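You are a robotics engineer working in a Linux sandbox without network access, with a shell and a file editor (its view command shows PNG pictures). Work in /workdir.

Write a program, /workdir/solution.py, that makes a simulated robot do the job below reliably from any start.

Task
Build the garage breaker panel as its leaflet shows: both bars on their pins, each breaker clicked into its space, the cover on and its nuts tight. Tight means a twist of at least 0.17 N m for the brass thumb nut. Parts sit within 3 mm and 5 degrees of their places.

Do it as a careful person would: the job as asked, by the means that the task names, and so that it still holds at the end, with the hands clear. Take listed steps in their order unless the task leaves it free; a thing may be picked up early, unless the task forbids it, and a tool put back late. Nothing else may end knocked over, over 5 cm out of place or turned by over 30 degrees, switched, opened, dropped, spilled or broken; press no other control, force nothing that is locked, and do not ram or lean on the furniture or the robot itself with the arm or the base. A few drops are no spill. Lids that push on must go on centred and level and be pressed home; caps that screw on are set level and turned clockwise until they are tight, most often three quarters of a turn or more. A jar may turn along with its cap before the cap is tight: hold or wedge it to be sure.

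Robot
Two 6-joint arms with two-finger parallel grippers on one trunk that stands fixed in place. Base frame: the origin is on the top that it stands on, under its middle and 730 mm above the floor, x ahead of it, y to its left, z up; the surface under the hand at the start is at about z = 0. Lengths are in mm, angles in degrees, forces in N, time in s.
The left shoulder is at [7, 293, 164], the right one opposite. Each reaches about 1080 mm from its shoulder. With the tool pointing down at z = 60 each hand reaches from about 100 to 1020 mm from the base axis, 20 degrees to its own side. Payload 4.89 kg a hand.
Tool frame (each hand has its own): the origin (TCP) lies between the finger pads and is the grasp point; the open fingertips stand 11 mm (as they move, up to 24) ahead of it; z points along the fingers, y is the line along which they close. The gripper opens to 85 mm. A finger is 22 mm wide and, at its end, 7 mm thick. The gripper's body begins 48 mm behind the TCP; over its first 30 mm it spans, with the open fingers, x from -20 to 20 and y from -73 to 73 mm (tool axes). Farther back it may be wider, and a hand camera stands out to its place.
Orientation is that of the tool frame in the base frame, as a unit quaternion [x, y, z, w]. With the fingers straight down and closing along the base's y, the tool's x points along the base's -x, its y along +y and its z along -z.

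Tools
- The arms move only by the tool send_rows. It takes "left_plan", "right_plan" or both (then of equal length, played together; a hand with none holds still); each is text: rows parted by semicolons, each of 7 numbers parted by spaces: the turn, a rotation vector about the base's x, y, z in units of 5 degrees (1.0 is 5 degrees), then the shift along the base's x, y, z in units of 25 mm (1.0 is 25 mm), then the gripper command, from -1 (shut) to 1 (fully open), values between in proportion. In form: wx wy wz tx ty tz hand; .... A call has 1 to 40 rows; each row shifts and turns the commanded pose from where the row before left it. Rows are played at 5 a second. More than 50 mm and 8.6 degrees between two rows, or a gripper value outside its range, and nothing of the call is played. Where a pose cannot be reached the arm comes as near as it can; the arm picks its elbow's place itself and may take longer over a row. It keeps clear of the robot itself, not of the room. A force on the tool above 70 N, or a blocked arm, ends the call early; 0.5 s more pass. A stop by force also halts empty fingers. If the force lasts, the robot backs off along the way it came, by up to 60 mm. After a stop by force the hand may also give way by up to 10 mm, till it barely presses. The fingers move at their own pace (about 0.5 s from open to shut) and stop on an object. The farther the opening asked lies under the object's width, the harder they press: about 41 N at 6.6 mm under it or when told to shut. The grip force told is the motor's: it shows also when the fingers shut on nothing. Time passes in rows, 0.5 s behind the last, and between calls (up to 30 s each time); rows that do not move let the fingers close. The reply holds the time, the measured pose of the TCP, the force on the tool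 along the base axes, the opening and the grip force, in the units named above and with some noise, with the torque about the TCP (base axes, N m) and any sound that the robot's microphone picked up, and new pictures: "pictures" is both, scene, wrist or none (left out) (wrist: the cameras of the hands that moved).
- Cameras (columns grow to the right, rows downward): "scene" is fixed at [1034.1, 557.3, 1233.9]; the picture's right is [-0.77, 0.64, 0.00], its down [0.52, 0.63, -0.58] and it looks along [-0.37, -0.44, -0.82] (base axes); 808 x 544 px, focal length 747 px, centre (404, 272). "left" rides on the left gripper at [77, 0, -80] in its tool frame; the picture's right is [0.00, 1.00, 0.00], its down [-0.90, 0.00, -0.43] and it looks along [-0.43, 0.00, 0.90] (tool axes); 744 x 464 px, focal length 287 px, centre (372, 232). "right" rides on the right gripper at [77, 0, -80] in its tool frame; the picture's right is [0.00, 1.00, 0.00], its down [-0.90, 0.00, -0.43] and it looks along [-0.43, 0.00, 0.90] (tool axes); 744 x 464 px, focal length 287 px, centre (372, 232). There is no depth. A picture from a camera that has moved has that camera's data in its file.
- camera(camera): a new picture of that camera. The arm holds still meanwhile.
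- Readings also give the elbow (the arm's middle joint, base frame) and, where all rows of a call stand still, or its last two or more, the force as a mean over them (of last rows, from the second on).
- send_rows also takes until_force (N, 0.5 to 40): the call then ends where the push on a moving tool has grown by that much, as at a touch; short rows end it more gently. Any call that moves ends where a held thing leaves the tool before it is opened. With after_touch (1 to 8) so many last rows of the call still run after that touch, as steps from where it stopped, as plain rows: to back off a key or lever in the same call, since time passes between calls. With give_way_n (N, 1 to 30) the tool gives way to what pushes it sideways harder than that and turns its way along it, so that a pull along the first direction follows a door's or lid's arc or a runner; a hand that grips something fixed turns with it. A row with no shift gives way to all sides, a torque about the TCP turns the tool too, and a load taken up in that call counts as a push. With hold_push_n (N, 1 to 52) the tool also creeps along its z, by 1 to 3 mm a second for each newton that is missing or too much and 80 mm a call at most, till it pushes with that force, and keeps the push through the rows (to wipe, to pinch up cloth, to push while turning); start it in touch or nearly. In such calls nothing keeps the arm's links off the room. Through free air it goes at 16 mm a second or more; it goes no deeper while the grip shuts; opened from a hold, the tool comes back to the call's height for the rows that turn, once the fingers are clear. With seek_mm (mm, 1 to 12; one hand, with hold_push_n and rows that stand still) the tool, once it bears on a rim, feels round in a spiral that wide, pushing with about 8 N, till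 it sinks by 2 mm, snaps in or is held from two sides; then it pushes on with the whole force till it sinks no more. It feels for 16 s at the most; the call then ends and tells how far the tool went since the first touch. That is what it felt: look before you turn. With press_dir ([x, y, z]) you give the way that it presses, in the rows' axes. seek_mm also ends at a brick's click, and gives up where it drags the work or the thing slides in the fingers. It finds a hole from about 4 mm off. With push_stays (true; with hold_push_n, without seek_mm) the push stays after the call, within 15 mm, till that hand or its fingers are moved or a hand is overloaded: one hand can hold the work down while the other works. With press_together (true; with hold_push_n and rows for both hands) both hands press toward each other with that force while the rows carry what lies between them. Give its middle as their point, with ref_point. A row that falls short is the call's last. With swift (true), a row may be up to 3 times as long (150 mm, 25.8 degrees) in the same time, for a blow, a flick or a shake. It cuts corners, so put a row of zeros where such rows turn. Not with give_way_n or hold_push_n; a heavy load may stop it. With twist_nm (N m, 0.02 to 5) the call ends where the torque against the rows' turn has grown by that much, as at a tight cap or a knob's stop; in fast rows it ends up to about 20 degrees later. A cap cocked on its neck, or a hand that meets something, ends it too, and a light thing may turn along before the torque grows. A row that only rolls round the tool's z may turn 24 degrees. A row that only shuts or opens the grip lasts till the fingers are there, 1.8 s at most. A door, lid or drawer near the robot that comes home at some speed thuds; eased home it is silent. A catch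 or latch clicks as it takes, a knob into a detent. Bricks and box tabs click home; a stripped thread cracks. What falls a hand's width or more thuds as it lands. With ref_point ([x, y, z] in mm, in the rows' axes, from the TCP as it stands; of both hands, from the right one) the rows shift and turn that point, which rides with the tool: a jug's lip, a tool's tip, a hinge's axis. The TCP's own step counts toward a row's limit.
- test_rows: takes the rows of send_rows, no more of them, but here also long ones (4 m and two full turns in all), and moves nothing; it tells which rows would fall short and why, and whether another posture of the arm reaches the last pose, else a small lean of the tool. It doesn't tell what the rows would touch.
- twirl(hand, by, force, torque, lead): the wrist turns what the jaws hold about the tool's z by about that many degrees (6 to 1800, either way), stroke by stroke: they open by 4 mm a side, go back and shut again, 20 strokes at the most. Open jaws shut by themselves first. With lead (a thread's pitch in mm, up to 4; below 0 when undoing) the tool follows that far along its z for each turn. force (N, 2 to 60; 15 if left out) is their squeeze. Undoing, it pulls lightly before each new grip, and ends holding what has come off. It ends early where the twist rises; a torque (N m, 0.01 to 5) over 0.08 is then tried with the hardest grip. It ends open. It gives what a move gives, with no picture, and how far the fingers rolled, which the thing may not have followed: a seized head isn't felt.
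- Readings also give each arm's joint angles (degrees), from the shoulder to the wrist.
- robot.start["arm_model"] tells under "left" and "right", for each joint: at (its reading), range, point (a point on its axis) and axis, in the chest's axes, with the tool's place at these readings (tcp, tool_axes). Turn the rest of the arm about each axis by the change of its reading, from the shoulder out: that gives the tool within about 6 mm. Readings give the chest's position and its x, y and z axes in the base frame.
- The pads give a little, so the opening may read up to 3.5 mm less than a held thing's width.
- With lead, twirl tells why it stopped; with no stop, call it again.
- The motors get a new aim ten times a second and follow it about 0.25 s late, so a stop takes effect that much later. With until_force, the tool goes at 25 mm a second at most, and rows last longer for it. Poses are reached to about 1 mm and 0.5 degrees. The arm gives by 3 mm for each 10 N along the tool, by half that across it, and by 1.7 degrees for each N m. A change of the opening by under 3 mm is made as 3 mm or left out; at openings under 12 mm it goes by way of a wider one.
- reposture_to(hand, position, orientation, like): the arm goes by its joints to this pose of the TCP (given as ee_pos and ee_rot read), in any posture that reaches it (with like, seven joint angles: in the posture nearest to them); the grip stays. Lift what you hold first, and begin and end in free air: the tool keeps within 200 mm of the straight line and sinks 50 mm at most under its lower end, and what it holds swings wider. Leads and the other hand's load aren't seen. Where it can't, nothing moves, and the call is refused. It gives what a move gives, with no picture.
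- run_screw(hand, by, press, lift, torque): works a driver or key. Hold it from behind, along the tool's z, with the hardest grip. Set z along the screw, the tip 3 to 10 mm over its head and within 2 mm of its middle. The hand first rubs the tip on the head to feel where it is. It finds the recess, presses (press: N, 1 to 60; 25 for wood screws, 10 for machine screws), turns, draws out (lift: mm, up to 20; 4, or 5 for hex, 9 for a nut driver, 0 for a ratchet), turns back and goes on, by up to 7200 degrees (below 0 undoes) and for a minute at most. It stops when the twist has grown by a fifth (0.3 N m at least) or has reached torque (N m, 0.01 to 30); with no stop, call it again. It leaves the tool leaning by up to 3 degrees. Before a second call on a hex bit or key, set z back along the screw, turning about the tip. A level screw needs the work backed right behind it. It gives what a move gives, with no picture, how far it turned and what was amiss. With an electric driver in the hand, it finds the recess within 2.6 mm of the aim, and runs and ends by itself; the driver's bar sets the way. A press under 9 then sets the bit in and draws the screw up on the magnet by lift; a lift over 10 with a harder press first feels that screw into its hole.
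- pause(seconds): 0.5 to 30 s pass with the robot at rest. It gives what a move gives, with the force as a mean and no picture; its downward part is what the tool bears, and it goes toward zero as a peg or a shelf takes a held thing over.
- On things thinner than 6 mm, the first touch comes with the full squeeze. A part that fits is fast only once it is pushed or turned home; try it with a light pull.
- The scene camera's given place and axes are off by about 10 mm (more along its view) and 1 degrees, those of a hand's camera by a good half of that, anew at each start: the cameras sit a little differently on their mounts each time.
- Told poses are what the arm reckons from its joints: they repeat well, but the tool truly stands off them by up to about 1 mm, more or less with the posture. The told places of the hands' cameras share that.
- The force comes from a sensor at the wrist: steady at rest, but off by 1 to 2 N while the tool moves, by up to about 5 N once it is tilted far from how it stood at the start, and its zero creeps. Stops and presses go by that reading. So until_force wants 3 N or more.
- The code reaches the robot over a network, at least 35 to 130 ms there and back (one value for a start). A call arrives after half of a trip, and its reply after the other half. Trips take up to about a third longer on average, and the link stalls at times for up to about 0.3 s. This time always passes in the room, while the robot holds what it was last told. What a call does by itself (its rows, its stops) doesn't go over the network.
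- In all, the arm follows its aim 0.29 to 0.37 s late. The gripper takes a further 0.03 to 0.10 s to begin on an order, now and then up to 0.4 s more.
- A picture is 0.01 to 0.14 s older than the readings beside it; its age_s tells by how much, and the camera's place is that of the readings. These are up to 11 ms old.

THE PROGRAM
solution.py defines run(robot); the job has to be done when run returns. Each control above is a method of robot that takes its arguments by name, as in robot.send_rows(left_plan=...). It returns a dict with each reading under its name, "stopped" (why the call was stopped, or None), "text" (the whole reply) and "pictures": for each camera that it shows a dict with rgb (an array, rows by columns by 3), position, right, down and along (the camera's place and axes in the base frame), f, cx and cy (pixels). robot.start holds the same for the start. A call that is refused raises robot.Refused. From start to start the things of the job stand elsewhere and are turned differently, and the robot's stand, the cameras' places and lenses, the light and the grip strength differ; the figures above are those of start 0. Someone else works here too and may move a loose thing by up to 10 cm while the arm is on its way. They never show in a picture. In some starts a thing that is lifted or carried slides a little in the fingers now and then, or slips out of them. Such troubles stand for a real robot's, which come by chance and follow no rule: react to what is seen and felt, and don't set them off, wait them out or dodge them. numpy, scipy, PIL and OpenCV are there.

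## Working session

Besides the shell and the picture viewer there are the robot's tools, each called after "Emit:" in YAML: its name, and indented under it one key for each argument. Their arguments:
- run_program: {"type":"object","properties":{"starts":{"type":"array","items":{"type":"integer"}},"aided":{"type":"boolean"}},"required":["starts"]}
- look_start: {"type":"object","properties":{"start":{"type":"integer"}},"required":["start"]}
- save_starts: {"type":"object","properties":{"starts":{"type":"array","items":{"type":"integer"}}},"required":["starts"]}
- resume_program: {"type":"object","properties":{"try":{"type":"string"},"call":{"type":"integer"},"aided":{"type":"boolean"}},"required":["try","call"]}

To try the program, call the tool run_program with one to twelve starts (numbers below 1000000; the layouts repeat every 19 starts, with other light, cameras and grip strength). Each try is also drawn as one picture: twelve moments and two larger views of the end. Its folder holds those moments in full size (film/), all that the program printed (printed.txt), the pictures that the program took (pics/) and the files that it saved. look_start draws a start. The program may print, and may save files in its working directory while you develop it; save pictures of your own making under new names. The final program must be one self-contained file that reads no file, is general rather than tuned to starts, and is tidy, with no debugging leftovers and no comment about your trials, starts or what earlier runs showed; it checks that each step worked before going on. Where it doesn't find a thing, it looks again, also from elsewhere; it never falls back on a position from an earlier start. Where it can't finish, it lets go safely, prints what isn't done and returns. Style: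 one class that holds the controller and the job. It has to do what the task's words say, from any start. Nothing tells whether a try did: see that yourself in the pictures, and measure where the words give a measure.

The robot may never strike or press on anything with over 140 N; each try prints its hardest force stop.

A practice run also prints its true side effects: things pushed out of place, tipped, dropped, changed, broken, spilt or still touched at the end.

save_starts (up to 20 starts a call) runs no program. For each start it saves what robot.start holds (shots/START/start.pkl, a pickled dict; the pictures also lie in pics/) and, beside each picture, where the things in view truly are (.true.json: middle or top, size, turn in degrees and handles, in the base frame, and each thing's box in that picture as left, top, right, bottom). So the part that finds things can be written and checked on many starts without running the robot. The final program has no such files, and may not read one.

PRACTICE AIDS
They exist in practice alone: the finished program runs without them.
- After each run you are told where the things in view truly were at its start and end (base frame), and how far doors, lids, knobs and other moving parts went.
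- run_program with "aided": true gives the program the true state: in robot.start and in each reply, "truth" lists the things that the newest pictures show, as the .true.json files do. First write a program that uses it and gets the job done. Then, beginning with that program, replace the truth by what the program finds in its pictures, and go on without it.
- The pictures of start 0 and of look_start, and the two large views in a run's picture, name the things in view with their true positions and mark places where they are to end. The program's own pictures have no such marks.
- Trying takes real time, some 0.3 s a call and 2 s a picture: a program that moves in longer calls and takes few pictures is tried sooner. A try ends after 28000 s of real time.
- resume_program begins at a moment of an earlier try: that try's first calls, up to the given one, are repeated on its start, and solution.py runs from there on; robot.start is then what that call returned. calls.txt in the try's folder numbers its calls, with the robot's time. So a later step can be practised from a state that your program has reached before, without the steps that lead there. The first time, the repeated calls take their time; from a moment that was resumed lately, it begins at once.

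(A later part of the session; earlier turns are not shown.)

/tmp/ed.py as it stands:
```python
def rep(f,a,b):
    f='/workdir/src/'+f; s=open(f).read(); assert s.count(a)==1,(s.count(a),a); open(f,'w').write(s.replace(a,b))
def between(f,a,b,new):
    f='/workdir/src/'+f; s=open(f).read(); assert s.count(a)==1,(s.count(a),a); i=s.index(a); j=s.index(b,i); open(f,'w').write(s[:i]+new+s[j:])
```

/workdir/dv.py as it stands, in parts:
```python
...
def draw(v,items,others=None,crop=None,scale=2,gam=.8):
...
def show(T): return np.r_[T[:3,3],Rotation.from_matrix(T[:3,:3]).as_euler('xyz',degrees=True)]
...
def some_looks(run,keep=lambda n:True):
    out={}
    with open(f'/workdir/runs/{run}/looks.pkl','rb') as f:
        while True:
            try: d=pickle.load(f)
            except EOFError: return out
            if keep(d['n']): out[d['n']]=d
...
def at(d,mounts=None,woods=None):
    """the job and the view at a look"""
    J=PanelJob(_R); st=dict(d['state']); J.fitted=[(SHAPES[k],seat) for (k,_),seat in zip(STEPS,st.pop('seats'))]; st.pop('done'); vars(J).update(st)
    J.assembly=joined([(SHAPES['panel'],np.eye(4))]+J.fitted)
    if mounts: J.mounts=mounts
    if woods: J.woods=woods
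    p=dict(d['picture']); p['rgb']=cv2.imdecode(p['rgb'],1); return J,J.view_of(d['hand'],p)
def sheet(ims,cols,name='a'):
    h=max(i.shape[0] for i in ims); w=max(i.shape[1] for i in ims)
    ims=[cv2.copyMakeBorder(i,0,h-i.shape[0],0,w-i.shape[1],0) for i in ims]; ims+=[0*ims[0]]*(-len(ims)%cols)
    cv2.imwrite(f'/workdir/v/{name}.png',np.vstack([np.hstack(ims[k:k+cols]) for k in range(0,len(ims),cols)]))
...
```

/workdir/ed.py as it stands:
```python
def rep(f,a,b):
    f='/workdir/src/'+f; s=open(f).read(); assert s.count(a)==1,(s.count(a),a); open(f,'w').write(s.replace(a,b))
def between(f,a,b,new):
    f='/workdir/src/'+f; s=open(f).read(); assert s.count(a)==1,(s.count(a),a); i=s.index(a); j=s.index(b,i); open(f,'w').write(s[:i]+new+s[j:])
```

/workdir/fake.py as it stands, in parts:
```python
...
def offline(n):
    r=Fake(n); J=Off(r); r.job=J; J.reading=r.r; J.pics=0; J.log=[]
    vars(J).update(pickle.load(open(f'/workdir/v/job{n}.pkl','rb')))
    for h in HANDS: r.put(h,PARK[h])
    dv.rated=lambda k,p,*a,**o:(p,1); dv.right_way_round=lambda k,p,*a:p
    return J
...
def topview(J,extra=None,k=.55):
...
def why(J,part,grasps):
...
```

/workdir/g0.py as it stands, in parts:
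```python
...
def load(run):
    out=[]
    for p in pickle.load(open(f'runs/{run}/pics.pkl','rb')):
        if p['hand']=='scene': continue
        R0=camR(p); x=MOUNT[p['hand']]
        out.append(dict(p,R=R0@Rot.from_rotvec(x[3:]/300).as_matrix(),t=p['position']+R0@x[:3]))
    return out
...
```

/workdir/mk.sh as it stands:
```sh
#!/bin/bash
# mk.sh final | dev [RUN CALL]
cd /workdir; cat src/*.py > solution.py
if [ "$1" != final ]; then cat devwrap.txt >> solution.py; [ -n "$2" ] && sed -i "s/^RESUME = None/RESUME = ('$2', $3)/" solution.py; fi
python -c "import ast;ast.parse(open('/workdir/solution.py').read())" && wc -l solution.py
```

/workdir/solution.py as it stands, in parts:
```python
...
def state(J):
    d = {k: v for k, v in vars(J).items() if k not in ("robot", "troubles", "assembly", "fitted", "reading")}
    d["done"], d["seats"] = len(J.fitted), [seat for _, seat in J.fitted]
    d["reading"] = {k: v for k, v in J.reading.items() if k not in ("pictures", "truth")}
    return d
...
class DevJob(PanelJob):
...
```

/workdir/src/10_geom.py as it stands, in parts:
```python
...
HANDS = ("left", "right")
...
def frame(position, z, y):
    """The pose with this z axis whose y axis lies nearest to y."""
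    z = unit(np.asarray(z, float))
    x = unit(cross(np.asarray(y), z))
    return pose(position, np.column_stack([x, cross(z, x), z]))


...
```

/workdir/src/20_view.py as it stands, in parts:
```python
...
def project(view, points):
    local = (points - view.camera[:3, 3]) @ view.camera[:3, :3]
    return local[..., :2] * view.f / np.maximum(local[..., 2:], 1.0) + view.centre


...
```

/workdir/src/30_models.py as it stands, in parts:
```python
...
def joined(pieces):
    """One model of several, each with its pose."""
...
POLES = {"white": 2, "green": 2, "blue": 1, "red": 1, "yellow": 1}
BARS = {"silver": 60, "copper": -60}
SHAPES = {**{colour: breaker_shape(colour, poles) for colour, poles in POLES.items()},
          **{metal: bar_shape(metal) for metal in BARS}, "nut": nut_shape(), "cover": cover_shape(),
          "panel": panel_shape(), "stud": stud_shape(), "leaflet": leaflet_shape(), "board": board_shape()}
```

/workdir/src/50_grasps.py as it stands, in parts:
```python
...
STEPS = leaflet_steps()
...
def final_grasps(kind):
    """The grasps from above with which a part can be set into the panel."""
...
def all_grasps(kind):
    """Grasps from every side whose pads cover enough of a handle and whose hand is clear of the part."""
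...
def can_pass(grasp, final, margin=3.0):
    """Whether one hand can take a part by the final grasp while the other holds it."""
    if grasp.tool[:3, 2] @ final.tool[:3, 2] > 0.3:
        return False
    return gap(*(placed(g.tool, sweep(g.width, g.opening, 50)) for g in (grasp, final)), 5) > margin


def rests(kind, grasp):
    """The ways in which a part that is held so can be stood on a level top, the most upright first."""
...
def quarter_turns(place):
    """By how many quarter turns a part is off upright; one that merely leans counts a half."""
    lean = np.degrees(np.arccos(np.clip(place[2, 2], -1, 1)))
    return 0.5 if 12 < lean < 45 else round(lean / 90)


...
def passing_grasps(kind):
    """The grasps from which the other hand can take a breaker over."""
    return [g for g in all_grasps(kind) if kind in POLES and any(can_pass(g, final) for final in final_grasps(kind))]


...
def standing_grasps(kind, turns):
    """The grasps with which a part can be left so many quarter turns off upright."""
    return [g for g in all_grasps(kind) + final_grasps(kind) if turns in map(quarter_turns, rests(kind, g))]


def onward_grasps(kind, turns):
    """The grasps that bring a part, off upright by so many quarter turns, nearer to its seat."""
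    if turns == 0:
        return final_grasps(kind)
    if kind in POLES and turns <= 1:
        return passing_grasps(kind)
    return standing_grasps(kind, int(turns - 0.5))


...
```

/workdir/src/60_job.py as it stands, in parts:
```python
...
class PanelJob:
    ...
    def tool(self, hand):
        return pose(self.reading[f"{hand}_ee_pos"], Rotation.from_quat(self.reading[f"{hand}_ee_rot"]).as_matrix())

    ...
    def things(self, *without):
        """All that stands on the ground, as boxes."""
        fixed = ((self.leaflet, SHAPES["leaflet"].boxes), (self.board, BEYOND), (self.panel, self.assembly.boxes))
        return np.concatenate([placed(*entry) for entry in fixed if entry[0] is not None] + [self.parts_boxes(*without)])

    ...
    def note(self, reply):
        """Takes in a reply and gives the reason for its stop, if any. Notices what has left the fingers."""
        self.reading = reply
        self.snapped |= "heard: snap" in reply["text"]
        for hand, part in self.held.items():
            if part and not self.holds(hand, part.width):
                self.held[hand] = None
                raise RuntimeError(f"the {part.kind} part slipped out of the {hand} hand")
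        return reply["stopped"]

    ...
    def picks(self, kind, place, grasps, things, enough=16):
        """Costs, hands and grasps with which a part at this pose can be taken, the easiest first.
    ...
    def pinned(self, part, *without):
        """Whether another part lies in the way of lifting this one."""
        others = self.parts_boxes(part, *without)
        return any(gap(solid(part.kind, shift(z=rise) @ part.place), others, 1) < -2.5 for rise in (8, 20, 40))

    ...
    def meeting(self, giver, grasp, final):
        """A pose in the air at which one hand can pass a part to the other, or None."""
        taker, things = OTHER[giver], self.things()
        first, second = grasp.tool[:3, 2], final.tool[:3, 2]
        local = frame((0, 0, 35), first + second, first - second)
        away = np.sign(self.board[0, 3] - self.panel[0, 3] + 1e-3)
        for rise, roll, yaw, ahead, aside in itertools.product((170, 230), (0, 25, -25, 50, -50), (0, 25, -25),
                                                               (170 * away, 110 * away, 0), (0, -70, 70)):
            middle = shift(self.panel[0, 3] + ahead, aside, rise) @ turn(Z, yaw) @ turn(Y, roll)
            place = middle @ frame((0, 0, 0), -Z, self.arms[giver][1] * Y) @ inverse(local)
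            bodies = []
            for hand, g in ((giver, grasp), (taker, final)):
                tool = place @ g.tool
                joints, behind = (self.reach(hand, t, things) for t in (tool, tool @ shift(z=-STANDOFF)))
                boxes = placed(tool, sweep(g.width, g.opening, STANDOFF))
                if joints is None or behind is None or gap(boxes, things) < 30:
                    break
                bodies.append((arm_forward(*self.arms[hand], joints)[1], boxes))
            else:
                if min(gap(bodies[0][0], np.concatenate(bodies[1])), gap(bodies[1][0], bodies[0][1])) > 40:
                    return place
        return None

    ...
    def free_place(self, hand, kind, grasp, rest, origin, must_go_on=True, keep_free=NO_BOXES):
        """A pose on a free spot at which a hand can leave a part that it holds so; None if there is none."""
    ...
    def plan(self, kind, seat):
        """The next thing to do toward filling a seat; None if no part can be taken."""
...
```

```bash
cd /workdir && grep -n -B8 -A8 "above 70\|70 N\|too high\|overload" runs/016_start34/log.txt | cut -c1-330 | head -50; grep -n -B10 -A12 "did not arrive" runs/016_start32/log.txt | cut -c1-260
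```

```text
215-136 336 carry_out>hand_over>back_off  r 5  [633.5 -72.4 215.7] F [-1.2  1.7  0.2] M -0.25 -0.14 -0.12 w 85.3 
216-137 340 carry_out>hand_over>park>travel  r 16  [ 450.  -410.2  380. ] F [ 0.1 -0.8  0.1] M 0.10 0.01 -0.03 w 85.3 
217-138 346 carry_out>lower>travel  l 28  [464.4   9.5 172.5] F [-0.1 -0.2 -0.3] M 0.07 -0.02 0.00 w 44.1 
218-139 carry_out>lower>look CAM l
219-     gauge blue moved(tool axes) [ 0.   0.5  1.4  0.1  0.9 -0. ] truth-est [0.3 0.5 1.5]
220-     fit sight 47 0.64 moved [ 0.4  0.8 -0.  -0.   0.   0.1]
221-140 350 carry_out>lower>feel_in  l 9 9 [464.2  11.6 103.3] F [ 0.2  0.  -0.5] M 0.02 0.04 0.01 w 44.1 
222-141 353 carry_out>lower>feel_in  l 11 12 [464.7   9.1  89.1] F [-0.3  0.   9.5] M 0.09 0.11 0.01 w 44.1 
223:142 356 carry_out>click  l 15 40 [464.5   9.   86. ] F [-0.7  1.2  2. ] M -0.27 -0.12 0.00 w 44.1 stopped in row 11 (left hand): the force on the tool passed its limit at 70 N (the readings are from after the stop); the commanded pose is now the me heard: snap
224-143 357 carry_out>release>grip  l 2  [464.5   9.   85.9] F [0.  0.2 0.7] M 0.00 -0.01 -0.02 w 54.0 
225-144 359 confirm>back_off  l 5  [465.3   8.2 165.5] F [ 0.2 -0.2  0.2] M 0.05 0.03 -0.02 w 54.0 
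226-145 confirm>look CAM l
227-     fit sight 47 0.58 moved [ 0.8  0.5 -0.  -0.   0.   0.1]
228-     rated confirm blue 0.49 moved [ 0.2 -0.6  0.4  0.  -0.1 -0.2] truth-est [ 0.5  0.9 -0.4]
229-PLAN call 145 step 6 yellow yellow right HANDOVER cost 2.2 part [ 540.3 -371.9   24.4   58.1  -86.6   37.5] w 74 tilt 8
230-146 366 carry_out>pick>park>travel  l 14  [450.  408.9 379.6] F [ 0.3 -0.2  0.6] M 0.07 0.04 0.00 w 54.0 
231-147 370 carry_out>pick>travel  r 18  [ 539.7 -395.4  105. ] F [-0.1 -0.6  0.6] M 0.07 -0.04 -0.01 w 85.3 
```

```bash
cd /workdir && grep -n -B10 -A22 "held thing left" runs/016_start32/log.txt | cut -c1-230 | sed -n 1,75p; cat fake.py | head -80
```

```text
103-PLAN call 56 step 2 white white right  cost 1.0 part [ 641.4 -251.6   12.    -0.     0.    89.8] w 44 tilt 0
104-57 137 carry_out>pick>travel  r 9  [ 641.6 -251.8  156.2] F [-0.1  0.  -0.4] M 0.01 -0.01 -0.03 w 55.3 
105-58 carry_out>pick>look CAM r
106-     rated review green 0.61 moved [ 1.4 -0.5 -0.1  0.1 -0.1 -0.5] truth-est [ 0.7 -0.8 -0.1]
107-     rated review blue 0.65 moved [ 1.2 -0.3 -0.1  0.   0.   0. ] truth-est [0.4 1.  0.1]
108-     rated review blue 0.46 moved [ 1.2  0.3 -0.   0.1  0.  -0. ] truth-est [0.4 0.  0. ]
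109-     rated review red 0.52 moved [ 1.2 -0.6 -0.1 -0.  -0.   0. ] truth-est [ 0.3 -0.1 -0.4]
110-     rated review white 0.60 moved [ 1.1  0.5 -0.   0.1  0.1  0.2] truth-est [0.4 0.2 0. ]
111-59 141 carry_out>pick>take  r 10 7 [ 642.9 -250.8   76. ] F [-1.  -0.4 -0.1] M 0.07 -0.14 0.01 w 55.3 
112-60 143 carry_out>pick>take>grip  r 2  [ 642.7 -250.9   76.2] F [-1.1 -0.4  0.4] M 0.09 -0.08 -0.02 w 44.1 
113:61 145 carry_out>lift  r 3 18 [ 643.1 -251.    94. ] F [-0.6 -0.9  0.2] M 0.09 -0.10 0.00 w 8.0 stopped in row 3 (right hand): the held thing left the tool; the commanded pose is now the measured one
114-SETBACK the white part slipped out of the right hand
115:62 146 let_go>park>travel  r 14  [ 612.9 -316.9  195.7] F [ 0.  -0.5  0.3] M 0.07 0.01 -0.02 w 0.0 stopped in row 4 (right hand): the held thing left the tool; the commanded pose is now the measured one
116-63 149 let_go>park>travel  r 10  [ 449.9 -410.   379.8] F [ 0.  -0.3  0.1] M 0.04 0.01 -0.02 w 0.0 
117-64 151 survey>travel  l 6  [407.  295.8 295.2] F [0.3 0.  0.6] M -0.01 0.03 -0.01 w 85.1 
118-65 survey>look CAM l
119-66 153 survey>travel  l 6  [571.2 241.1 294.4] F [-0.5  0.5  0.7] M -0.07 -0.09 0.01 w 85.1 
120-67 survey>look CAM l
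121-68 156 survey>travel  l 13  [496.7 275.  295.8] F [ 0.1 -0.1  0.3] M 0.02 0.03 -0.01 w 85.1 
122-69 survey>look CAM l
123-70 160 survey>travel  l 13  [544.5   1.5 294.8] F [-0.5  0.   0.2] M -0.01 -0.08 0.00 w 85.1 
124-71 survey>look CAM l
125-72 163 survey>travel  l 13  [527.6  59.4 294.7] F [-0.1 -0.3  0.3] M 0.04 -0.01 -0.01 w 85.1 
126-73 survey>look CAM l
127-74 166 survey>travel  l 12  [366.7  64.8 295.3] F [-0.4 -0.6  0.2] M 0.09 -0.06 -0.01 w 85.1 
128-75 survey>look CAM l
129-76 169 survey>park>travel  l 11  [449.3 409.5 380.2] F [-0.7 -0.4  0.4] M 0.07 -0.08 -0.03 w 85.1 
130-77 171 survey>travel  r 6  [ 400.7 -325.7  295.3] F [-0.5 -0.6  0.2] M 0.11 -0.09 -0.05 w 85.1 
131-78 survey>look CAM r
132-79 173 survey>travel  r 6  [ 548.3 -279.   294.3] F [-0.7 -0.8 -0.1] M 0.10 -0.10 -0.05 w 85.1 
133-80 survey>look CAM r
134-81 176 survey>travel  r 12  [ 549.  -310.7  295.2] F [-0.3 -0.5  0.1] M 0.07 -0.02 -0.01 w 85.1 
135-82 survey>look CAM r
136-83 180 survey>travel  r 12  [547.8 -55.3 295.1] F [-0.6 -1.3  0.1] M 0.19 -0.12 -0.09 w 85.1 
137-84 survey>look CAM r
--
559-     fit sight 79 0.53 moved [ 0.3 -1.2 -0.1  0.   0.  -0.2]
560-     rated confirm nut 0.31 moved [ 0.5  0.8  0.6 -0.   0.   0. ] truth-est [227.8 -28.4 -54.8]
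561-PLAN call 363 step 15 nut nut left  cost 1.4 part [634.8 113.2  12.   -0.   -0.   -6.4] w 24.5 tilt 0
562-364 1101 carry_out>pick>travel  l 17  [634.8 113.2 119.8] F [-1.5 -1.   0.4] M 0.13 -0.20 -0.02 w 34.0 
563-365 carry_out>pick>look CAM l
564-     rated review nut 0.49 moved [ 0.3  0.6  0.  -0.   0.  -0.1] truth-est [-65.9  95.7  -0. ]
565-     rated review nut 0.35 moved [-0.4 -0.5  0.  -0.   0.   1.6] truth-est [ 0.6  1.3 -0. ]
566-366 1105 carry_out>pick>take  l 10 7 [634.2 112.5  40.1] F [-1.3 -1.1  0.6] M 0.16 -0.16 -0.01 w 34.0 
567-367 1107 carry_out>pick>take>grip  l 2  [634.1 112.5  40.2] F [-1.  -0.3  1.1] M 0.10 -0.11 -0.01 w 23.2 
568-368 1108 carry_out>lift  l 3 18 [634.  112.3  54.7] F [-0.5 -0.5 -0.3] M 0.07 -0.03 -0.03 w 23.2 
569:369 1110 carry_out>lift  l 6  [634.4 112.4 135. ] F [-0.8 -0.2 -0.7] M 0.04 -0.09 -0.03 w 0.0 stopped in row 6 (left hand): the held thing left the tool; the commanded pose is now the measured one
570-SETBACK the nut part slipped out of the left hand
571-370 1113 let_go>park>travel  l 13  [449.4 410.  379.8] F [-1.  -1.2 -0.3] M 0.19 -0.14 -0.02 w 0.0 
572-371 1114 survey>travel  l 5  [430.1 299.9 310.1] F [-0.8  0.  -0.3] M -0.02 -0.09 0.00 w 85.1 
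573-372 survey>look CAM l
574-373 1116 survey>travel  l 6  [560.  249.9 309.9] F [-1.5 -0.3  0.1] M 0.03 -0.20 -0.02 w 85.1 
575-374 survey>look CAM l
576-375 1120 survey>travel  l 13  [520.3 291.  310. ] F [-0.5 -0.5 -0.7] M 0.09 -0.07 -0.01 w 85.1 
577-376 survey>look CAM l
578-377 1124 survey>travel  l 13  [569.9  29.1 309.9] F [-0.4  0.2 -0.4] M -0.02 -0.02 0.00 w 85.1 
579-378 survey>look CAM l
580-379 1127 survey>travel  l 13  [530.   40.6 310.5] F [-0.5 -0.9  0.1] M 0.13 -0.06 0.00 w 85.1 
581-380 survey>look CAM l
582-381 1130 survey>travel  l 13  [380.2  59.6 309.6] F [-0.2 -0.1  0.2] M 0.02 0.00 -0.01 w 85.1 
583-382 survey>look CAM l
584-383 1133 survey>park>travel  l 11  [449.9 410.2 379.9] F [-0.9 -1.2 -0.2] M 0.18 -0.09 -0.04 w 85.1 
585-384 1135 survey>travel  r 5  [ 429.6 -299.8  310. ] F [-0.5 -1.3 -1.1] M 0.19 -0.06 -0.03 w 85.1 
586-385 survey>look CAM r
587-386 1137 survey>travel  r 6  [ 560.6 -250.3  309.8] F [-1.  -0.4 -0.2] M 0.04 -0.14 -0.01 w 85.1 
588-387 survey>look CAM r
589-388 1140 survey>travel  r 13  [ 519.8 -290.3  309.4] F [ 0.1 -0.1  0.1] M 0.01 0.04 0.01 w 85.1 
590-389 survey>look CAM r
591-390 1144 survey>travel  r 13  [569.2 -30.1 310.1] F [-0.5 -1.  -0.2] M 0.17 -0.08 -0.03 w 85.1 
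--
602-     rated take_stock nut 0.00 moved [ 1.9  0.3 -1.6  0.2 -0.   0. ] truth-est 
603-STOCK leaflet [323.2   7.   -0.   -0.   -0.   91.1] panel [473.8   9.2  12.   -0.    0.   89.8] missing {}
604-PLAN call 396 step 15 nut nut left  cost 1.4 part [634.6 112.4  12.   -0.    0.   -3.1] w 24.5 tilt 0
605-397 1169 carry_out>pick>travel  l 13  [634.2 112.  120. ] F [-1.3 -0.3  0.3] M 0.05 -0.16 -0.01 w 35.5 
606-398 carry_out>pick>look CAM l
"""Kinematic stand-in for the robot, to try the planner offline."""
from dv import *
import dv,copy,traceback
class Fake:
    class Refused(Exception): pass
    def __init__(s,n):
        s.start=pickle.load(open(f'/workdir/shots/{n}/start.pkl','rb')); s.r={k:v for k,v in s.start.items() if k!='pictures'}; s.rows=0; s.calls=0; s.expect={}; s.job=None; s.worst={}
        s.r.update(text='',stopped=None)
    def put(s,h,T):
        q=arm_inverse(*ARM[h],T)
        if q is None: print('   !! unreachable row',h,show(T),[f.name for f in traceback.extract_stack()[-6:-2]]); return
        s.r[h+'_ee_pos']=T[:3,3]; s.r[h+'_ee_rot']=Rotation.from_matrix(T[:3,:3]).as_quat(); s.r[h+'_joint angles']=np.insert(q,2,0)
    def send_rows(s,**k):
        s.calls+=1; s.r=dict(s.r); J=s.job; J.reading=s.r
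        for h in HANDS:
            if h+'_plan' not in k: continue
            for row in k[h+'_plan'].split(';'):
                a=np.array(row.split(),float); T=J.tool(h); s.rows+=1
                assert np.linalg.norm(a[:3])*5<=8.6 and np.linalg.norm(a[3:6])*25<=50,row
                s.put(h,pose(T[:3,3]+a[3:6]*25,turn(a[:3],5)[:3,:3]@T[:3,:3]))
                w=(a[6]+1)/2*85; s.r[h+'_grip_width']=max(w,s.expect.get(h,0))
                if J.board is not None and abs(a[:6]).max()>.5:
                    B=J.arm_boxes(h); O=J.arm_boxes(OTHER[h])
                    who=[f.name for f in traceback.extract_stack() if f.filename.endswith('60_job.py')]
                    for name,g in (('links',arm_gap(B[:6],J.things(),20)),('hand',gap(B[6:],J.things(),20)),('other',gap(B[:18],O[:18],20))):
                        key=(name,'>'.join(w for w in who[-4:-1] if w not in('move','advance')))
                        s.worst[key]=min(s.worst.get(key,20),round(float(g),1))
        return s.r
    def twirl(s,**k): s.calls+=1; return dict(s.r,stopped='torque asked')
class Off(PanelJob):
    def look(s,h): s.pics+=1
    def review(s,*a): pass
    def gauge(s,*a): pass
    def sight(s,h,v,seat): return s.panel@seat
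    def click(s,h): return True
    def take(s,h,part,place,g): s.robot.expect[h]=g.width; super().take(h,part,place,g)
    def set_down(s,h,place): s.aim=settled(s.held[h].kind,place,s.ground); super().set_down(h,place)
    def inspect(s,kind,point): s.close_looks(point); s.loose.append(SimpleNamespace(kind=kind,place=s.aim))
    def take_stock(s,*a): s.log.append('SLIDE %.0f'%(inverse(s.leaflet_home)@s.leaflet)[0,3])
    def plan(s,kind,seat):
        t=time.time(); p=super().plan(kind,seat)
        if not p: s.log.append('%s NONE %.0fs'%(kind,time.time()-t)); return p
        tilt=np.degrees(np.arccos(min(1,-(p.part.place@p.grasp.tool)[2,2])))
        s.log.append('%s%s:%s%s t%.0f c%.0f %.0fs%s'%(kind[:3],'' if p.part.kind==kind else '>'+p.part.kind[:3],p.hand[0],'H' if p.final else 'A' if p.spot is not None else '',tilt,p.cost,time.time()-t,' TIGHT' if s.strain(p.hand,p.part.place@p.grasp.tool,s.things(p.part)) is None else '')); return p
def offline(n):
    r=Fake(n); J=Off(r); r.job=J; J.reading=r.r; J.pics=0; J.log=[]
    vars(J).update(pickle.load(open(f'/workdir/v/job{n}.pkl','rb')))
    for h in HANDS: r.put(h,PARK[h])
    dv.rated=lambda k,p,*a,**o:(p,1); dv.right_way_round=lambda k,p,*a:p
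    return J
def play(n):
    J=offline(n); t=time.time()
    try:
        for kind,seat in STEPS:
            for _ in range(12):
                if J.advance(kind,seat): break
            else: raise RuntimeError('loop')
        J.let_go(); res='OK'
    except RuntimeError as e: res='FAIL '+str(e)
    print(n,res,'%.0fs rows %d calls %d pics %d'%(time.time()-t,J.robot.rows,J.robot.calls,J.pics),'; '.join(J.log),{k:v for k,v in J.robot.worst.items() if v<3},flush=True)
    return J
COL={'white':(230,230,230),'green':(60,160,60),'blue':(200,100,40),'red':(40,40,220),'yellow':(40,210,230),'silver':(170,170,170),'copper':(40,90,180),'nut':(30,150,190),'cover':(200,200,200)}
def topview(J,extra=None,k=.55):
    im=np.full((int(900*k),int(1300*k),3),255,np.uint8); px=lambda P:np.c_[(650-P[:,1])*k,(1000-P[:,0])*k].astype(np.int32)
    def boxes(B,c,fill=True):
        for C in corners(B):
            h=cv2.convexHull(px(C))
            if fill: cv2.fillConvexPoly(im,h,c)
            cv2.polylines(im,[h],True,(0,0,0) if fill else c,1)
    boxes(J.ground[1:],(190,220,240)); boxes(placed(J.board,BEYOND),(200,200,255),False); boxes(J.things()[:1],(255,0,0),False); boxes(placed(J.panel,J.assembly.boxes[:4]),(120,120,120))
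    for p in J.loose:
        B=solid(p.kind,p.place)
        if p.kind in POLES: boxes(B[:1],(70,70,70)); boxes(B[1:],COL[p.kind])
        else: boxes(B,COL[p.kind])
    if extra is not None: boxes(extra,(255,0,255),False)
    return im
def upto(n):
    J=offline(n)
    try:
        for kind,seat in STEPS:
```

View /workdir/runs/016_start28/film.png

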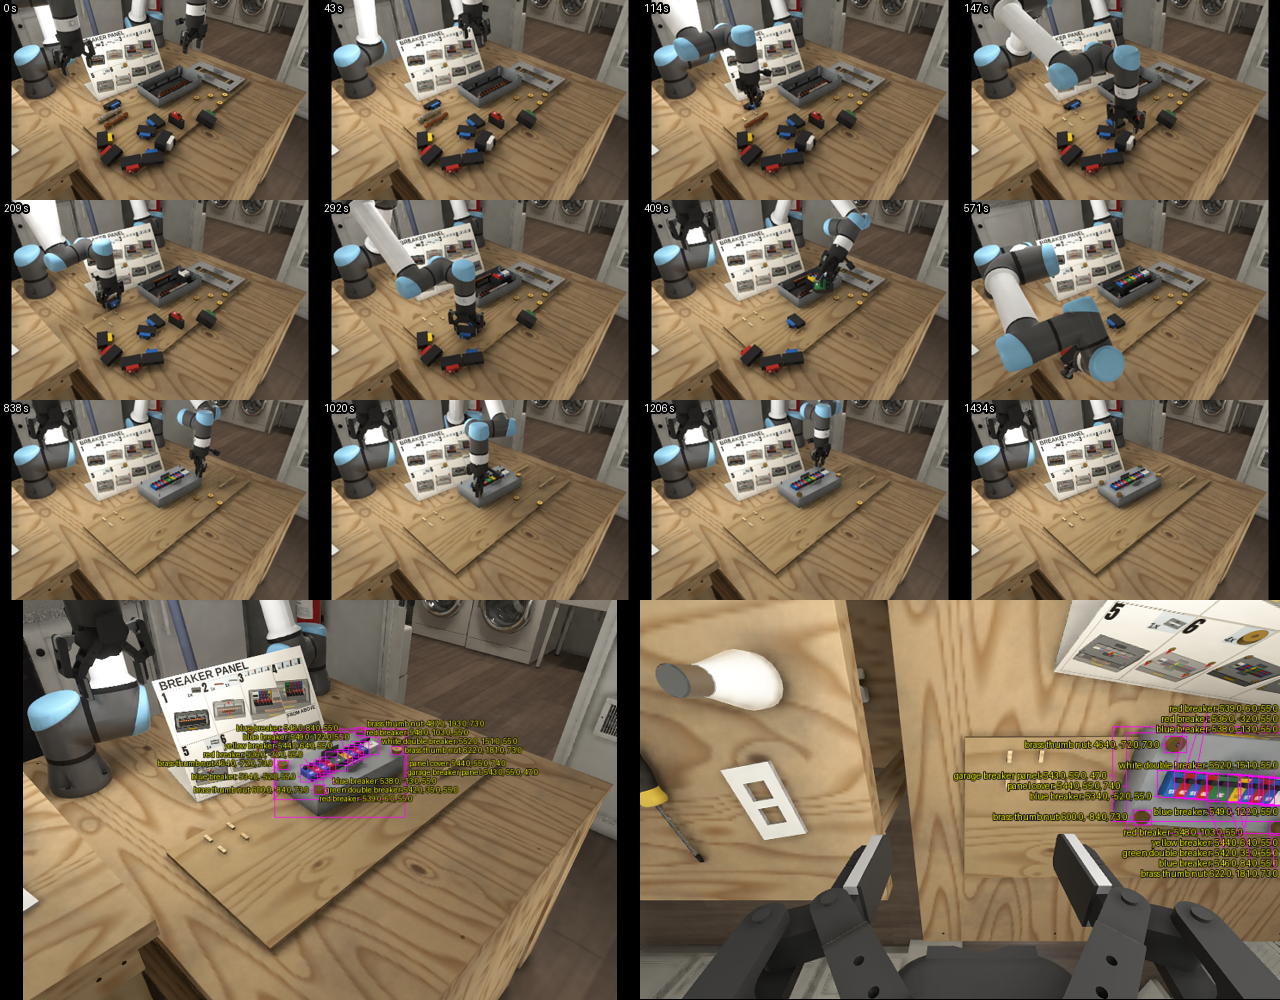

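```bash
cd /workdir && cat > /tmp/t.py <<'E'
from fake import *
L=some_looks('016_start28',lambda n:276<n<292)
ims=[]
for n,d in L.items():
    J,v=at(d); ims.append(cv2.resize(v.rgb[:,:,::-1],None,fx=1.2,fy=1.2,interpolation=cv2.INTER_CUBIC))
ims=[ims[0],ims[-1]]
d=pickle.load(open('runs/016_start26/state_141.pkl','rb'))
J=offline(7); J.fitted=[(SHAPES[k],seat) for (k,_),seat in zip(STEPS,d.pop('seats'))]; d.pop('done'); vars(J).update(d)
ims.append(topview(J,k=.62))
L=some_looks('016_start26',lambda n:n in range(110,141))
v=min((at(d)[1] for d in L.values()),key=lambda v:np.linalg.norm(project(v,np.array([512,-168,26.]))-v.centre))
ims.append(draw(v,[],crop=((512,-168,26),270),scale=4))
sheet(ims,2)
E
python - < /tmp/t.py; sed -n 80,130p fake.py
```

```text
        for kind,seat in STEPS:
            for _ in range(5):
                if J.advance(kind,seat): break
            else: raise RuntimeError('loop')
    except RuntimeError as e: pass
    pickle.dump(({k:getattr(J,k) for k in ('board','panel','bare_wood','ground','leaflet','loose')},[s for _,s in J.fitted]),open(f'/workdir/v/fail{n}.pkl','wb'))
    return J
def failed(n):
    J=offline(n); d,seats=pickle.load(open(f'/workdir/v/fail{n}.pkl','rb')); vars(J).update(d)
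    J.fitted=[(SHAPES[k],seat) for (k,_),seat in zip(STEPS,seats)]; J.assembly=joined([(SHAPES['panel'],np.eye(4))]+J.fitted); return J
import collections
def why_reach(J,hand,tool,ob):
    q=arm_inverse(*J.arms[hand],tool)
    if q is None: return 'ik'
    links,gr=arm_forward(*J.arms[hand],q)[1],placed(tool,sweep(OPEN,OPEN,0))
    g=arm_gap(links,ob[:1],7)
    if g<=3: return 'leaf%d'%(g//10*10)
    if arm_gap(links,ob,7)<=3: return 'links'
    if gap(gr,links[:3],16)<=15: return 'self'
    if gap(np.r_[links,gr],J.parked[OTHER[hand]],26)<=25: return 'parked'
    return None
def why(J,part,grasps):
    C=collections.Counter(); things=J.things(part)
    for g,like in itertools.product(grasps,like_turns(part.kind)):
        tool=part.place@like@g.tool; tilt=np.degrees(np.arccos(np.clip(-tool[2,2],-1,1)))
        if tilt>STEEPEST: continue
        B=placed(tool,sweep(g.width,g.width+6,STANDOFF))
        if gap(B,J.ground,2)<=1.4: C['ground']+=1; continue
        if gap(B,things,8)<=1.4: C['room' if gap(B,J.things()[:7],8)<=1.4 else 'things']+=1; continue
        C[(g.width,int(tilt//15*15))+tuple(next(filter(None,(why_reach(J,h,t,things) for t in (tool, tool @ shift(z=-STANDOFF), shift(z=HOVER) @ tool))),'OK') for h in HANDS)]+=1
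    return dict(C)
```

View /workdir/v/a.png

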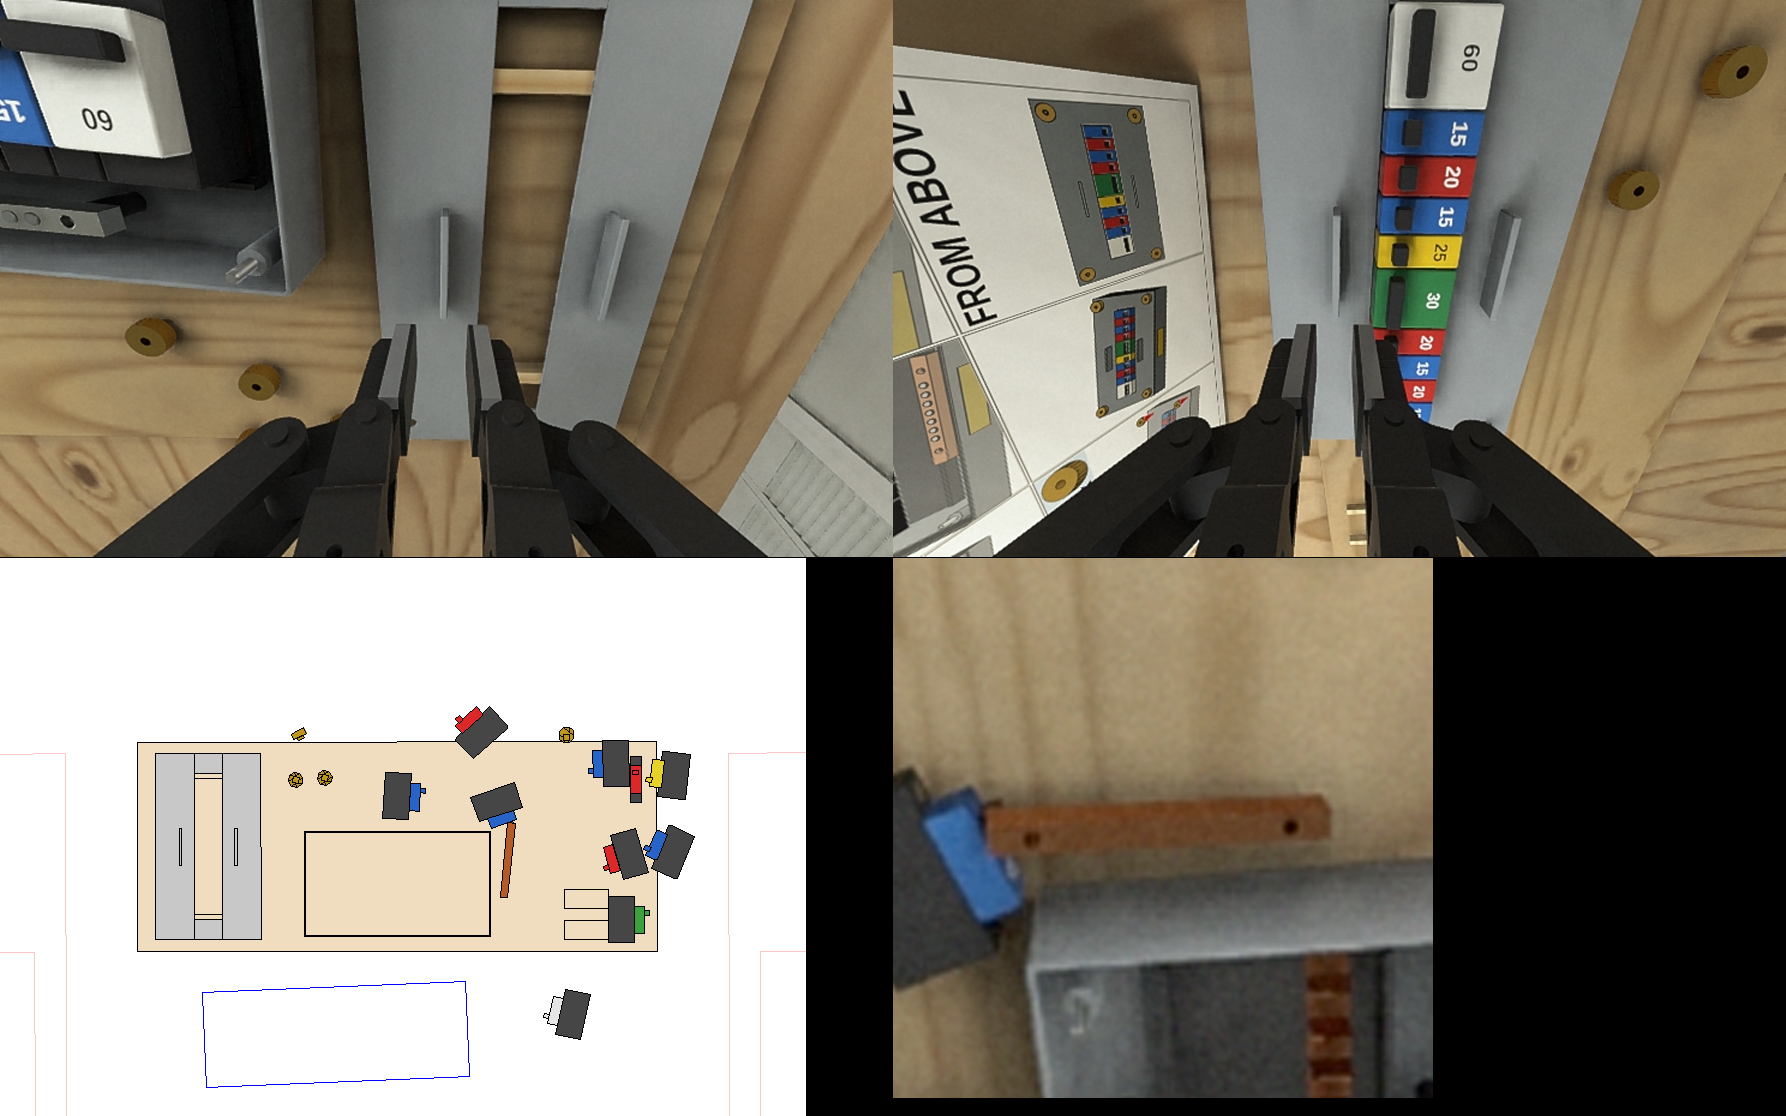

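```bash
cd /workdir && cat >> fake.py <<'E'
def state_of(run,call,n=0):
    d=pickle.load(open(f'/workdir/runs/{run}/state_{call}.pkl','rb'))
    J=offline(n); J.fitted=[(SHAPES[k],seat) for (k,_),seat in zip(STEPS,d.pop('seats'))]; d.pop('done'); d.pop('reading'); vars(J).update(d)
    J.assembly=joined([(SHAPES['panel'],np.eye(4))]+J.fitted); return J
E
cat > /tmp/t.py <<'E'
from fake import *
J=state_of('016_start26',141); p=[p for p in J.loose if p.kind=='copper'][0]
print(show(p.place),quarter_turns(p.place),J.pinned(p),J.setbacks)
for turns in (0,1,2):
    G=standing_grasps('copper',turns); print(turns,len(G),why(J,p,G))
    P=J.picks('copper',p.place,G,J.things(p)); print(len(P))
    for c,h,g in P[:4]:
        print('  ',c,h,show(g.tool),[(quarter_turns(r),J.free_place(h,'copper',g,r,p.place) is not None) for r in rests('copper',g)])
E
python - < /tmp/t.py
```

```text
[ 511.65 -169.02   32.03 -179.97    7.8   174.28] 2 False 2
0 146 {}
0
1 282 {}
0
2 140 {'things': 256, (12, 0, 'OK', 'OK'): 12, 'ground': 4, (12, 45, 'ik', 'OK'): 2}
16
   6.719884814705731 right [-20.     0.   -18.79   0.     0.   180.  ] [(2, False)]
   7.189104366758247 right [-20.     0.   -18.79   0.     0.     0.  ] [(2, False)]
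   7.216321136717334 left [-20.     0.   -18.79   0.     0.   180.  ] [(2, False)]
   7.252014273814149 right [-20.     0.   -18.79   0.     0.    -0.  ] [(2, False)]
```

```bash
cd /workdir && cat > /tmp/t.py <<'E'
from ed import *
rep('50_grasps.py','''    """The grasps from which the other hand can take a breaker over."""
    return [g for g in all_grasps(kind) if kind in POLES and any(can_pass(g, final) for final in final_grasps(kind))]
''','''    """The grasps from which the other hand can take a breaker or a bar over."""
    finals = final_grasps(kind) if kind in POLES or kind in BARS else []
    return [g for g in all_grasps(kind) if any(can_pass(g, final) for final in finals)]
''')
rep('50_grasps.py','''    if kind in POLES and turns <= 1:
''','''    if kind in BARS or (kind in POLES and turns <= 1):
''')
rep('60_job.py','''        local = frame((0, 0, 35), first + second, first - second)
''','''        local = frame((grasp.tool + final.tool)[:3, 3] / 2, first + second + 0.01 * X, first - second)
''')
rep('60_job.py','''                self.held[hand] = None
                raise RuntimeError(f"the {part.kind} part slipped''','''                self.held[hand], self.opening[hand] = None, part.width + 6
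                raise RuntimeError(f"the {part.kind} part slipped''')
E
python - < /tmp/t.py
cat > /tmp/t.py <<'E'
from fake import *
J=state_of('016_start26',141); p=[p for p in J.loose if p.kind=='copper'][0]
G=passing_grasps('copper'); print(len(G),len(all_grasps('copper')))
C=collections.Counter()
for g in G:
    for f in final_grasps('copper')[:2]:
        if can_pass(g,f):
            key=(g.width,round(np.degrees(np.arccos(np.clip(g.tool[:3,2]@f.tool[:3,2],-1,1)))))
            if C[key+('n',)]<4:
                C[key+('n',)]+=1
                for h in HANDS: C[key+(h,)]+=J.meeting(h,g,f) is not None
print(sorted(C.items()))
t=time.time(); pl=J.plan('copper',STEPS[1][1]); print(time.time()-t,pl.part.kind,pl.hand,pl.final is not None,pl.spot,show(pl.grasp.tool))
E
python - < /tmp/t.py
```

```text
640 4124
[((12, 75, 'left'), 4), ((12, 75, 'n'), 4), ((12, 75, 'right'), 4), ((12, 90, 'left'), 4), ((12, 90, 'n'), 4), ((12, 90, 'right'), 4), ((12, 105, 'left'), 4), ((12, 105, 'n'), 4), ((12, 105, 'right'), 4), ((12, 120, 'left'), 4), ((12, 120, 'n'), 4), ((12, 120, 'right'), 4), ((12, 135, 'left'), 4), ((12, 135, 'n'), 4), ((12, 135, 'right'), 4), ((12, 150, 'left'), 4), ((12, 150, 'n'), 4), ((12, 150, 'right'), 4), ((12, 165, 'left'), 4), ((12, 165, 'n'), 4), ((12, 165, 'right'), 0), ((12, 180, 'left'), 0), ((12, 180, 'n'), 4), ((12, 180, 'right'), 0), ((13, 90, 'left'), 4), ((13, 90, 'n'), 4), ((13, 90, 'right'), 4)]
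2.0074660778045654 copper right True None [-45.29   0.   -11.    -0.    45.    -0.  ]
```

```bash
cd /workdir && ./mk.sh dev 016_start26 141 && cat >> solution.py <<'E'
STEPS = STEPS[:2] + [STEPS[2]]
_install = DevJob.install
def install(s, kind, seat):
    if kind == "white": raise RuntimeError("enough")
    _install(s, kind, seat)
DevJob.install = install
E
sed -n 139,143p runs/016_start26/calls.txt | cut -c1-150
```

```text
2021 solution.py
139 313.0 s send_rows
140 313.1 s camera
141 316.1 s send_rows
142 346.1 s send_rows
143 346.2 s camera
```

Emit:
resume_program:
  try: "016_start26"
  call: 141
  aided: true

```text
start 26: the program ran to its end; ended at 316 s after 0 calls; force stops 0; side effects: none; picture: runs/017_start26/film.png
truly, at the start (base frame, mm): garage breaker panel middle [475.0, 10.0, 47.0], turned 90.0 degrees; neutral bar middle [400.0, -295.0, 26.0], turned 90.0 degrees; ground bar middle [450.0, -295.0, 26.0], turned 90.0 degrees; panel cover middle [535.0, 315.0, 34.0], turned 180.0 degrees; white double breaker middle [643.0, -251.0, 45.0], turned 90.0 degrees; blue breaker middle [530.0, -423.0, 19.0], turned -90.0 degrees; red breaker middle [727.0, -118.0, 17.0], turned 0.0 degrees; blue breaker middle [668.0, -331.0, 21.0], turned 127.0 degrees; yellow breaker middle [650.0, -425.0, 18.0], turned -90.0 degrees; green double breaker middle [533.0, -249.0, 31.0], turned -91.0 degrees; red breaker middle [519.0, -352.0, 21.0], turned 140.0 degrees; blue breaker middle [616.0, -2.0, 21.0], turned -106.0 degrees; red breaker middle [643.0, -375.0, 45.0], turned 90.0 degrees; blue breaker middle [595.0, -154.0, 21.0], turned -154.0 degrees; brass thumb nut middle [714.0, -264.0, 9.0], turned 165.0 degrees; brass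 thumb nut middle [646.0, 127.0, 19.0], turned -141.0 degrees
truly, at the end (base frame, mm): garage breaker panel middle [475.0, 10.0, 47.0], turned 90.0 degrees; neutral bar middle [415.0, 10.0, 49.0], turned -90.0 degrees; ground bar middle [512.0, -168.0, 26.0], turned 174.0 degrees; panel cover middle [535.0, 315.0, 34.0], turned 180.0 degrees; white double breaker middle [266.0, -262.0, 19.0], turned 88.0 degrees; blue breaker middle [530.0, -423.0, 19.0], turned -90.0 degrees; red breaker middle [727.0, -118.0, 17.0], turned 0.0 degrees; blue breaker middle [668.0, -331.0, 21.0], turned 132.0 degrees; yellow breaker middle [650.0, -425.0, 18.0], turned -90.0 degrees; green double breaker middle [416.0, -364.0, 31.0], turned -167.0 degrees; red breaker middle [519.0, -352.0, 21.0], turned 143.0 degrees; blue breaker middle [616.0, -2.0, 21.0], turned -114.0 degrees; red breaker middle [643.0, -375.0, 45.0], turned 90.0 degrees; blue breaker middle [595.0, -154.0, 21.0], turned -156.0 degrees; brass thumb nut middle [714.0, -264.0, 9.0], turned 165.0 degrees; brass thumb nut middle [646.0, 127.0, 19.0], turned -141.0 degrees
y", line 1911, in build
    self.install(*STEPS[len(self.fitted)])
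    ~~~~~~~~~~~~^^^^^^^^^^^^^^^^^^^^^^^^^^
  File "solution.py", line 2026, in install
    _install(s, kind, seat)
    ~~~~~~~~^^^^^^^^^^^^^^^
  File "solution.py", line 1898, in install
    if self.advance(kind, seat):
       ~~~~~~~~~~~~^^^^^^^^^^^^
  File "solution.py", line 2004, in advance
    try: return super().advance(kind, seat)
                ~~~~~~~~~~~~~~~^^^^^^^^^^^^
  File "solution.py", line 1848, in advance
    elif plan := self.plan(kind, seat):
                 ~~~~~~~~~^^^^^^^^^^^^
  File "solution.py", line 1990, in plan
    if sys._getframe(1).f_code.co_name == "advance": pickle.dump(state(s), open("state_%d.pkl" % SPY.n, "wb"))
                                                     ~~~~~~~~~~~^^^^^^^^^^^^^^^^^^^^^^^^^^^^^^^^^^^^^^^^^^^^^^
AttributeError: Can't get local object 'run.<locals>.<lambda>'

calls 141 clock 316.1 real 0 cpu 0
```

```bash
cd /workdir && sed -i 's/"assembly", "fitted", "reading")}/"assembly", "fitted", "reading", "get_bearings")}/' devwrap.txt && cat > only_bars.txt <<'E'
_install = DevJob.install
def install(s, kind, seat):
    if kind == "white": raise RuntimeError("enough")
    _install(s, kind, seat)
DevJob.install = install
E
./mk.sh dev 016_start26 141 && cat only_bars.txt >> solution.py
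```

```text
2021 solution.py
```

Emit:
resume_program:
  try: "016_start26"
  call: 141
  aided: true

```text
start 26: the program ran to its end; ended at 384 s after 23 calls; force stops 0; side effects: none; picture: runs/018_start26/film.png
truly, at the start (base frame, mm): garage breaker panel middle [475.0, 10.0, 47.0], turned 90.0 degrees; neutral bar middle [400.0, -295.0, 26.0], turned 90.0 degrees; ground bar middle [450.0, -295.0, 26.0], turned 90.0 degrees; panel cover middle [535.0, 315.0, 34.0], turned 180.0 degrees; white double breaker middle [643.0, -251.0, 45.0], turned 90.0 degrees; blue breaker middle [530.0, -423.0, 19.0], turned -90.0 degrees; red breaker middle [727.0, -118.0, 17.0], turned 0.0 degrees; blue breaker middle [668.0, -331.0, 21.0], turned 127.0 degrees; yellow breaker middle [650.0, -425.0, 18.0], turned -90.0 degrees; green double breaker middle [533.0, -249.0, 31.0], turned -91.0 degrees; red breaker middle [519.0, -352.0, 21.0], turned 140.0 degrees; blue breaker middle [616.0, -2.0, 21.0], turned -106.0 degrees; red breaker middle [643.0, -375.0, 45.0], turned 90.0 degrees; blue breaker middle [595.0, -154.0, 21.0], turned -154.0 degrees; brass thumb nut middle [714.0, -264.0, 9.0], turned 165.0 degrees; brass thumb nut middle [646.0, 127.0, 19.0], turned -141.0 degrees
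truly, at the end (base frame, mm): garage breaker panel middle [475.0, 10.0, 47.0], turned 90.0 degrees; neutral bar middle [415.0, 10.0, 49.0], turned -90.0 degrees; ground bar middle [535.0, 10.0, 49.0], turned -90.0 degrees; panel cover middle [535.0, 315.0, 34.0], turned 180.0 degrees; white double breaker middle [266.0, -262.0, 19.0], turned 88.0 degrees; blue breaker middle [530.0, -423.0, 19.0], turned -90.0 degrees; red breaker middle [727.0, -118.0, 17.0], turned 0.0 degrees; blue breaker middle [668.0, -331.0, 21.0], turned 131.0 degrees; yellow breaker middle [650.0, -425.0, 18.0], turned -90.0 degrees; green double breaker middle [416.0, -364.0, 31.0], turned -169.0 degrees; red breaker middle [519.0, -352.0, 21.0], turned 143.0 degrees; blue breaker middle [616.0, -2.0, 21.0], turned -115.0 degrees; red breaker middle [643.0, -375.0, 45.0], turned 90.0 degrees; blue breaker middle [595.0, -154.0, 21.0], turned -159.0 degrees; brass thumb nut middle [714.0, -264.0, 9.0], turned 165.0 degrees; brass thumb nut middle [646.0, 127.0, 19.0], turned -141.0 degrees
Stopped: enough. Not done: white, blue, red, blue, yellow, green, red, blue, red, blue, cover, nut, nut, nut, nut
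calls 164 clock 383.9 real 68 cpu 7
```

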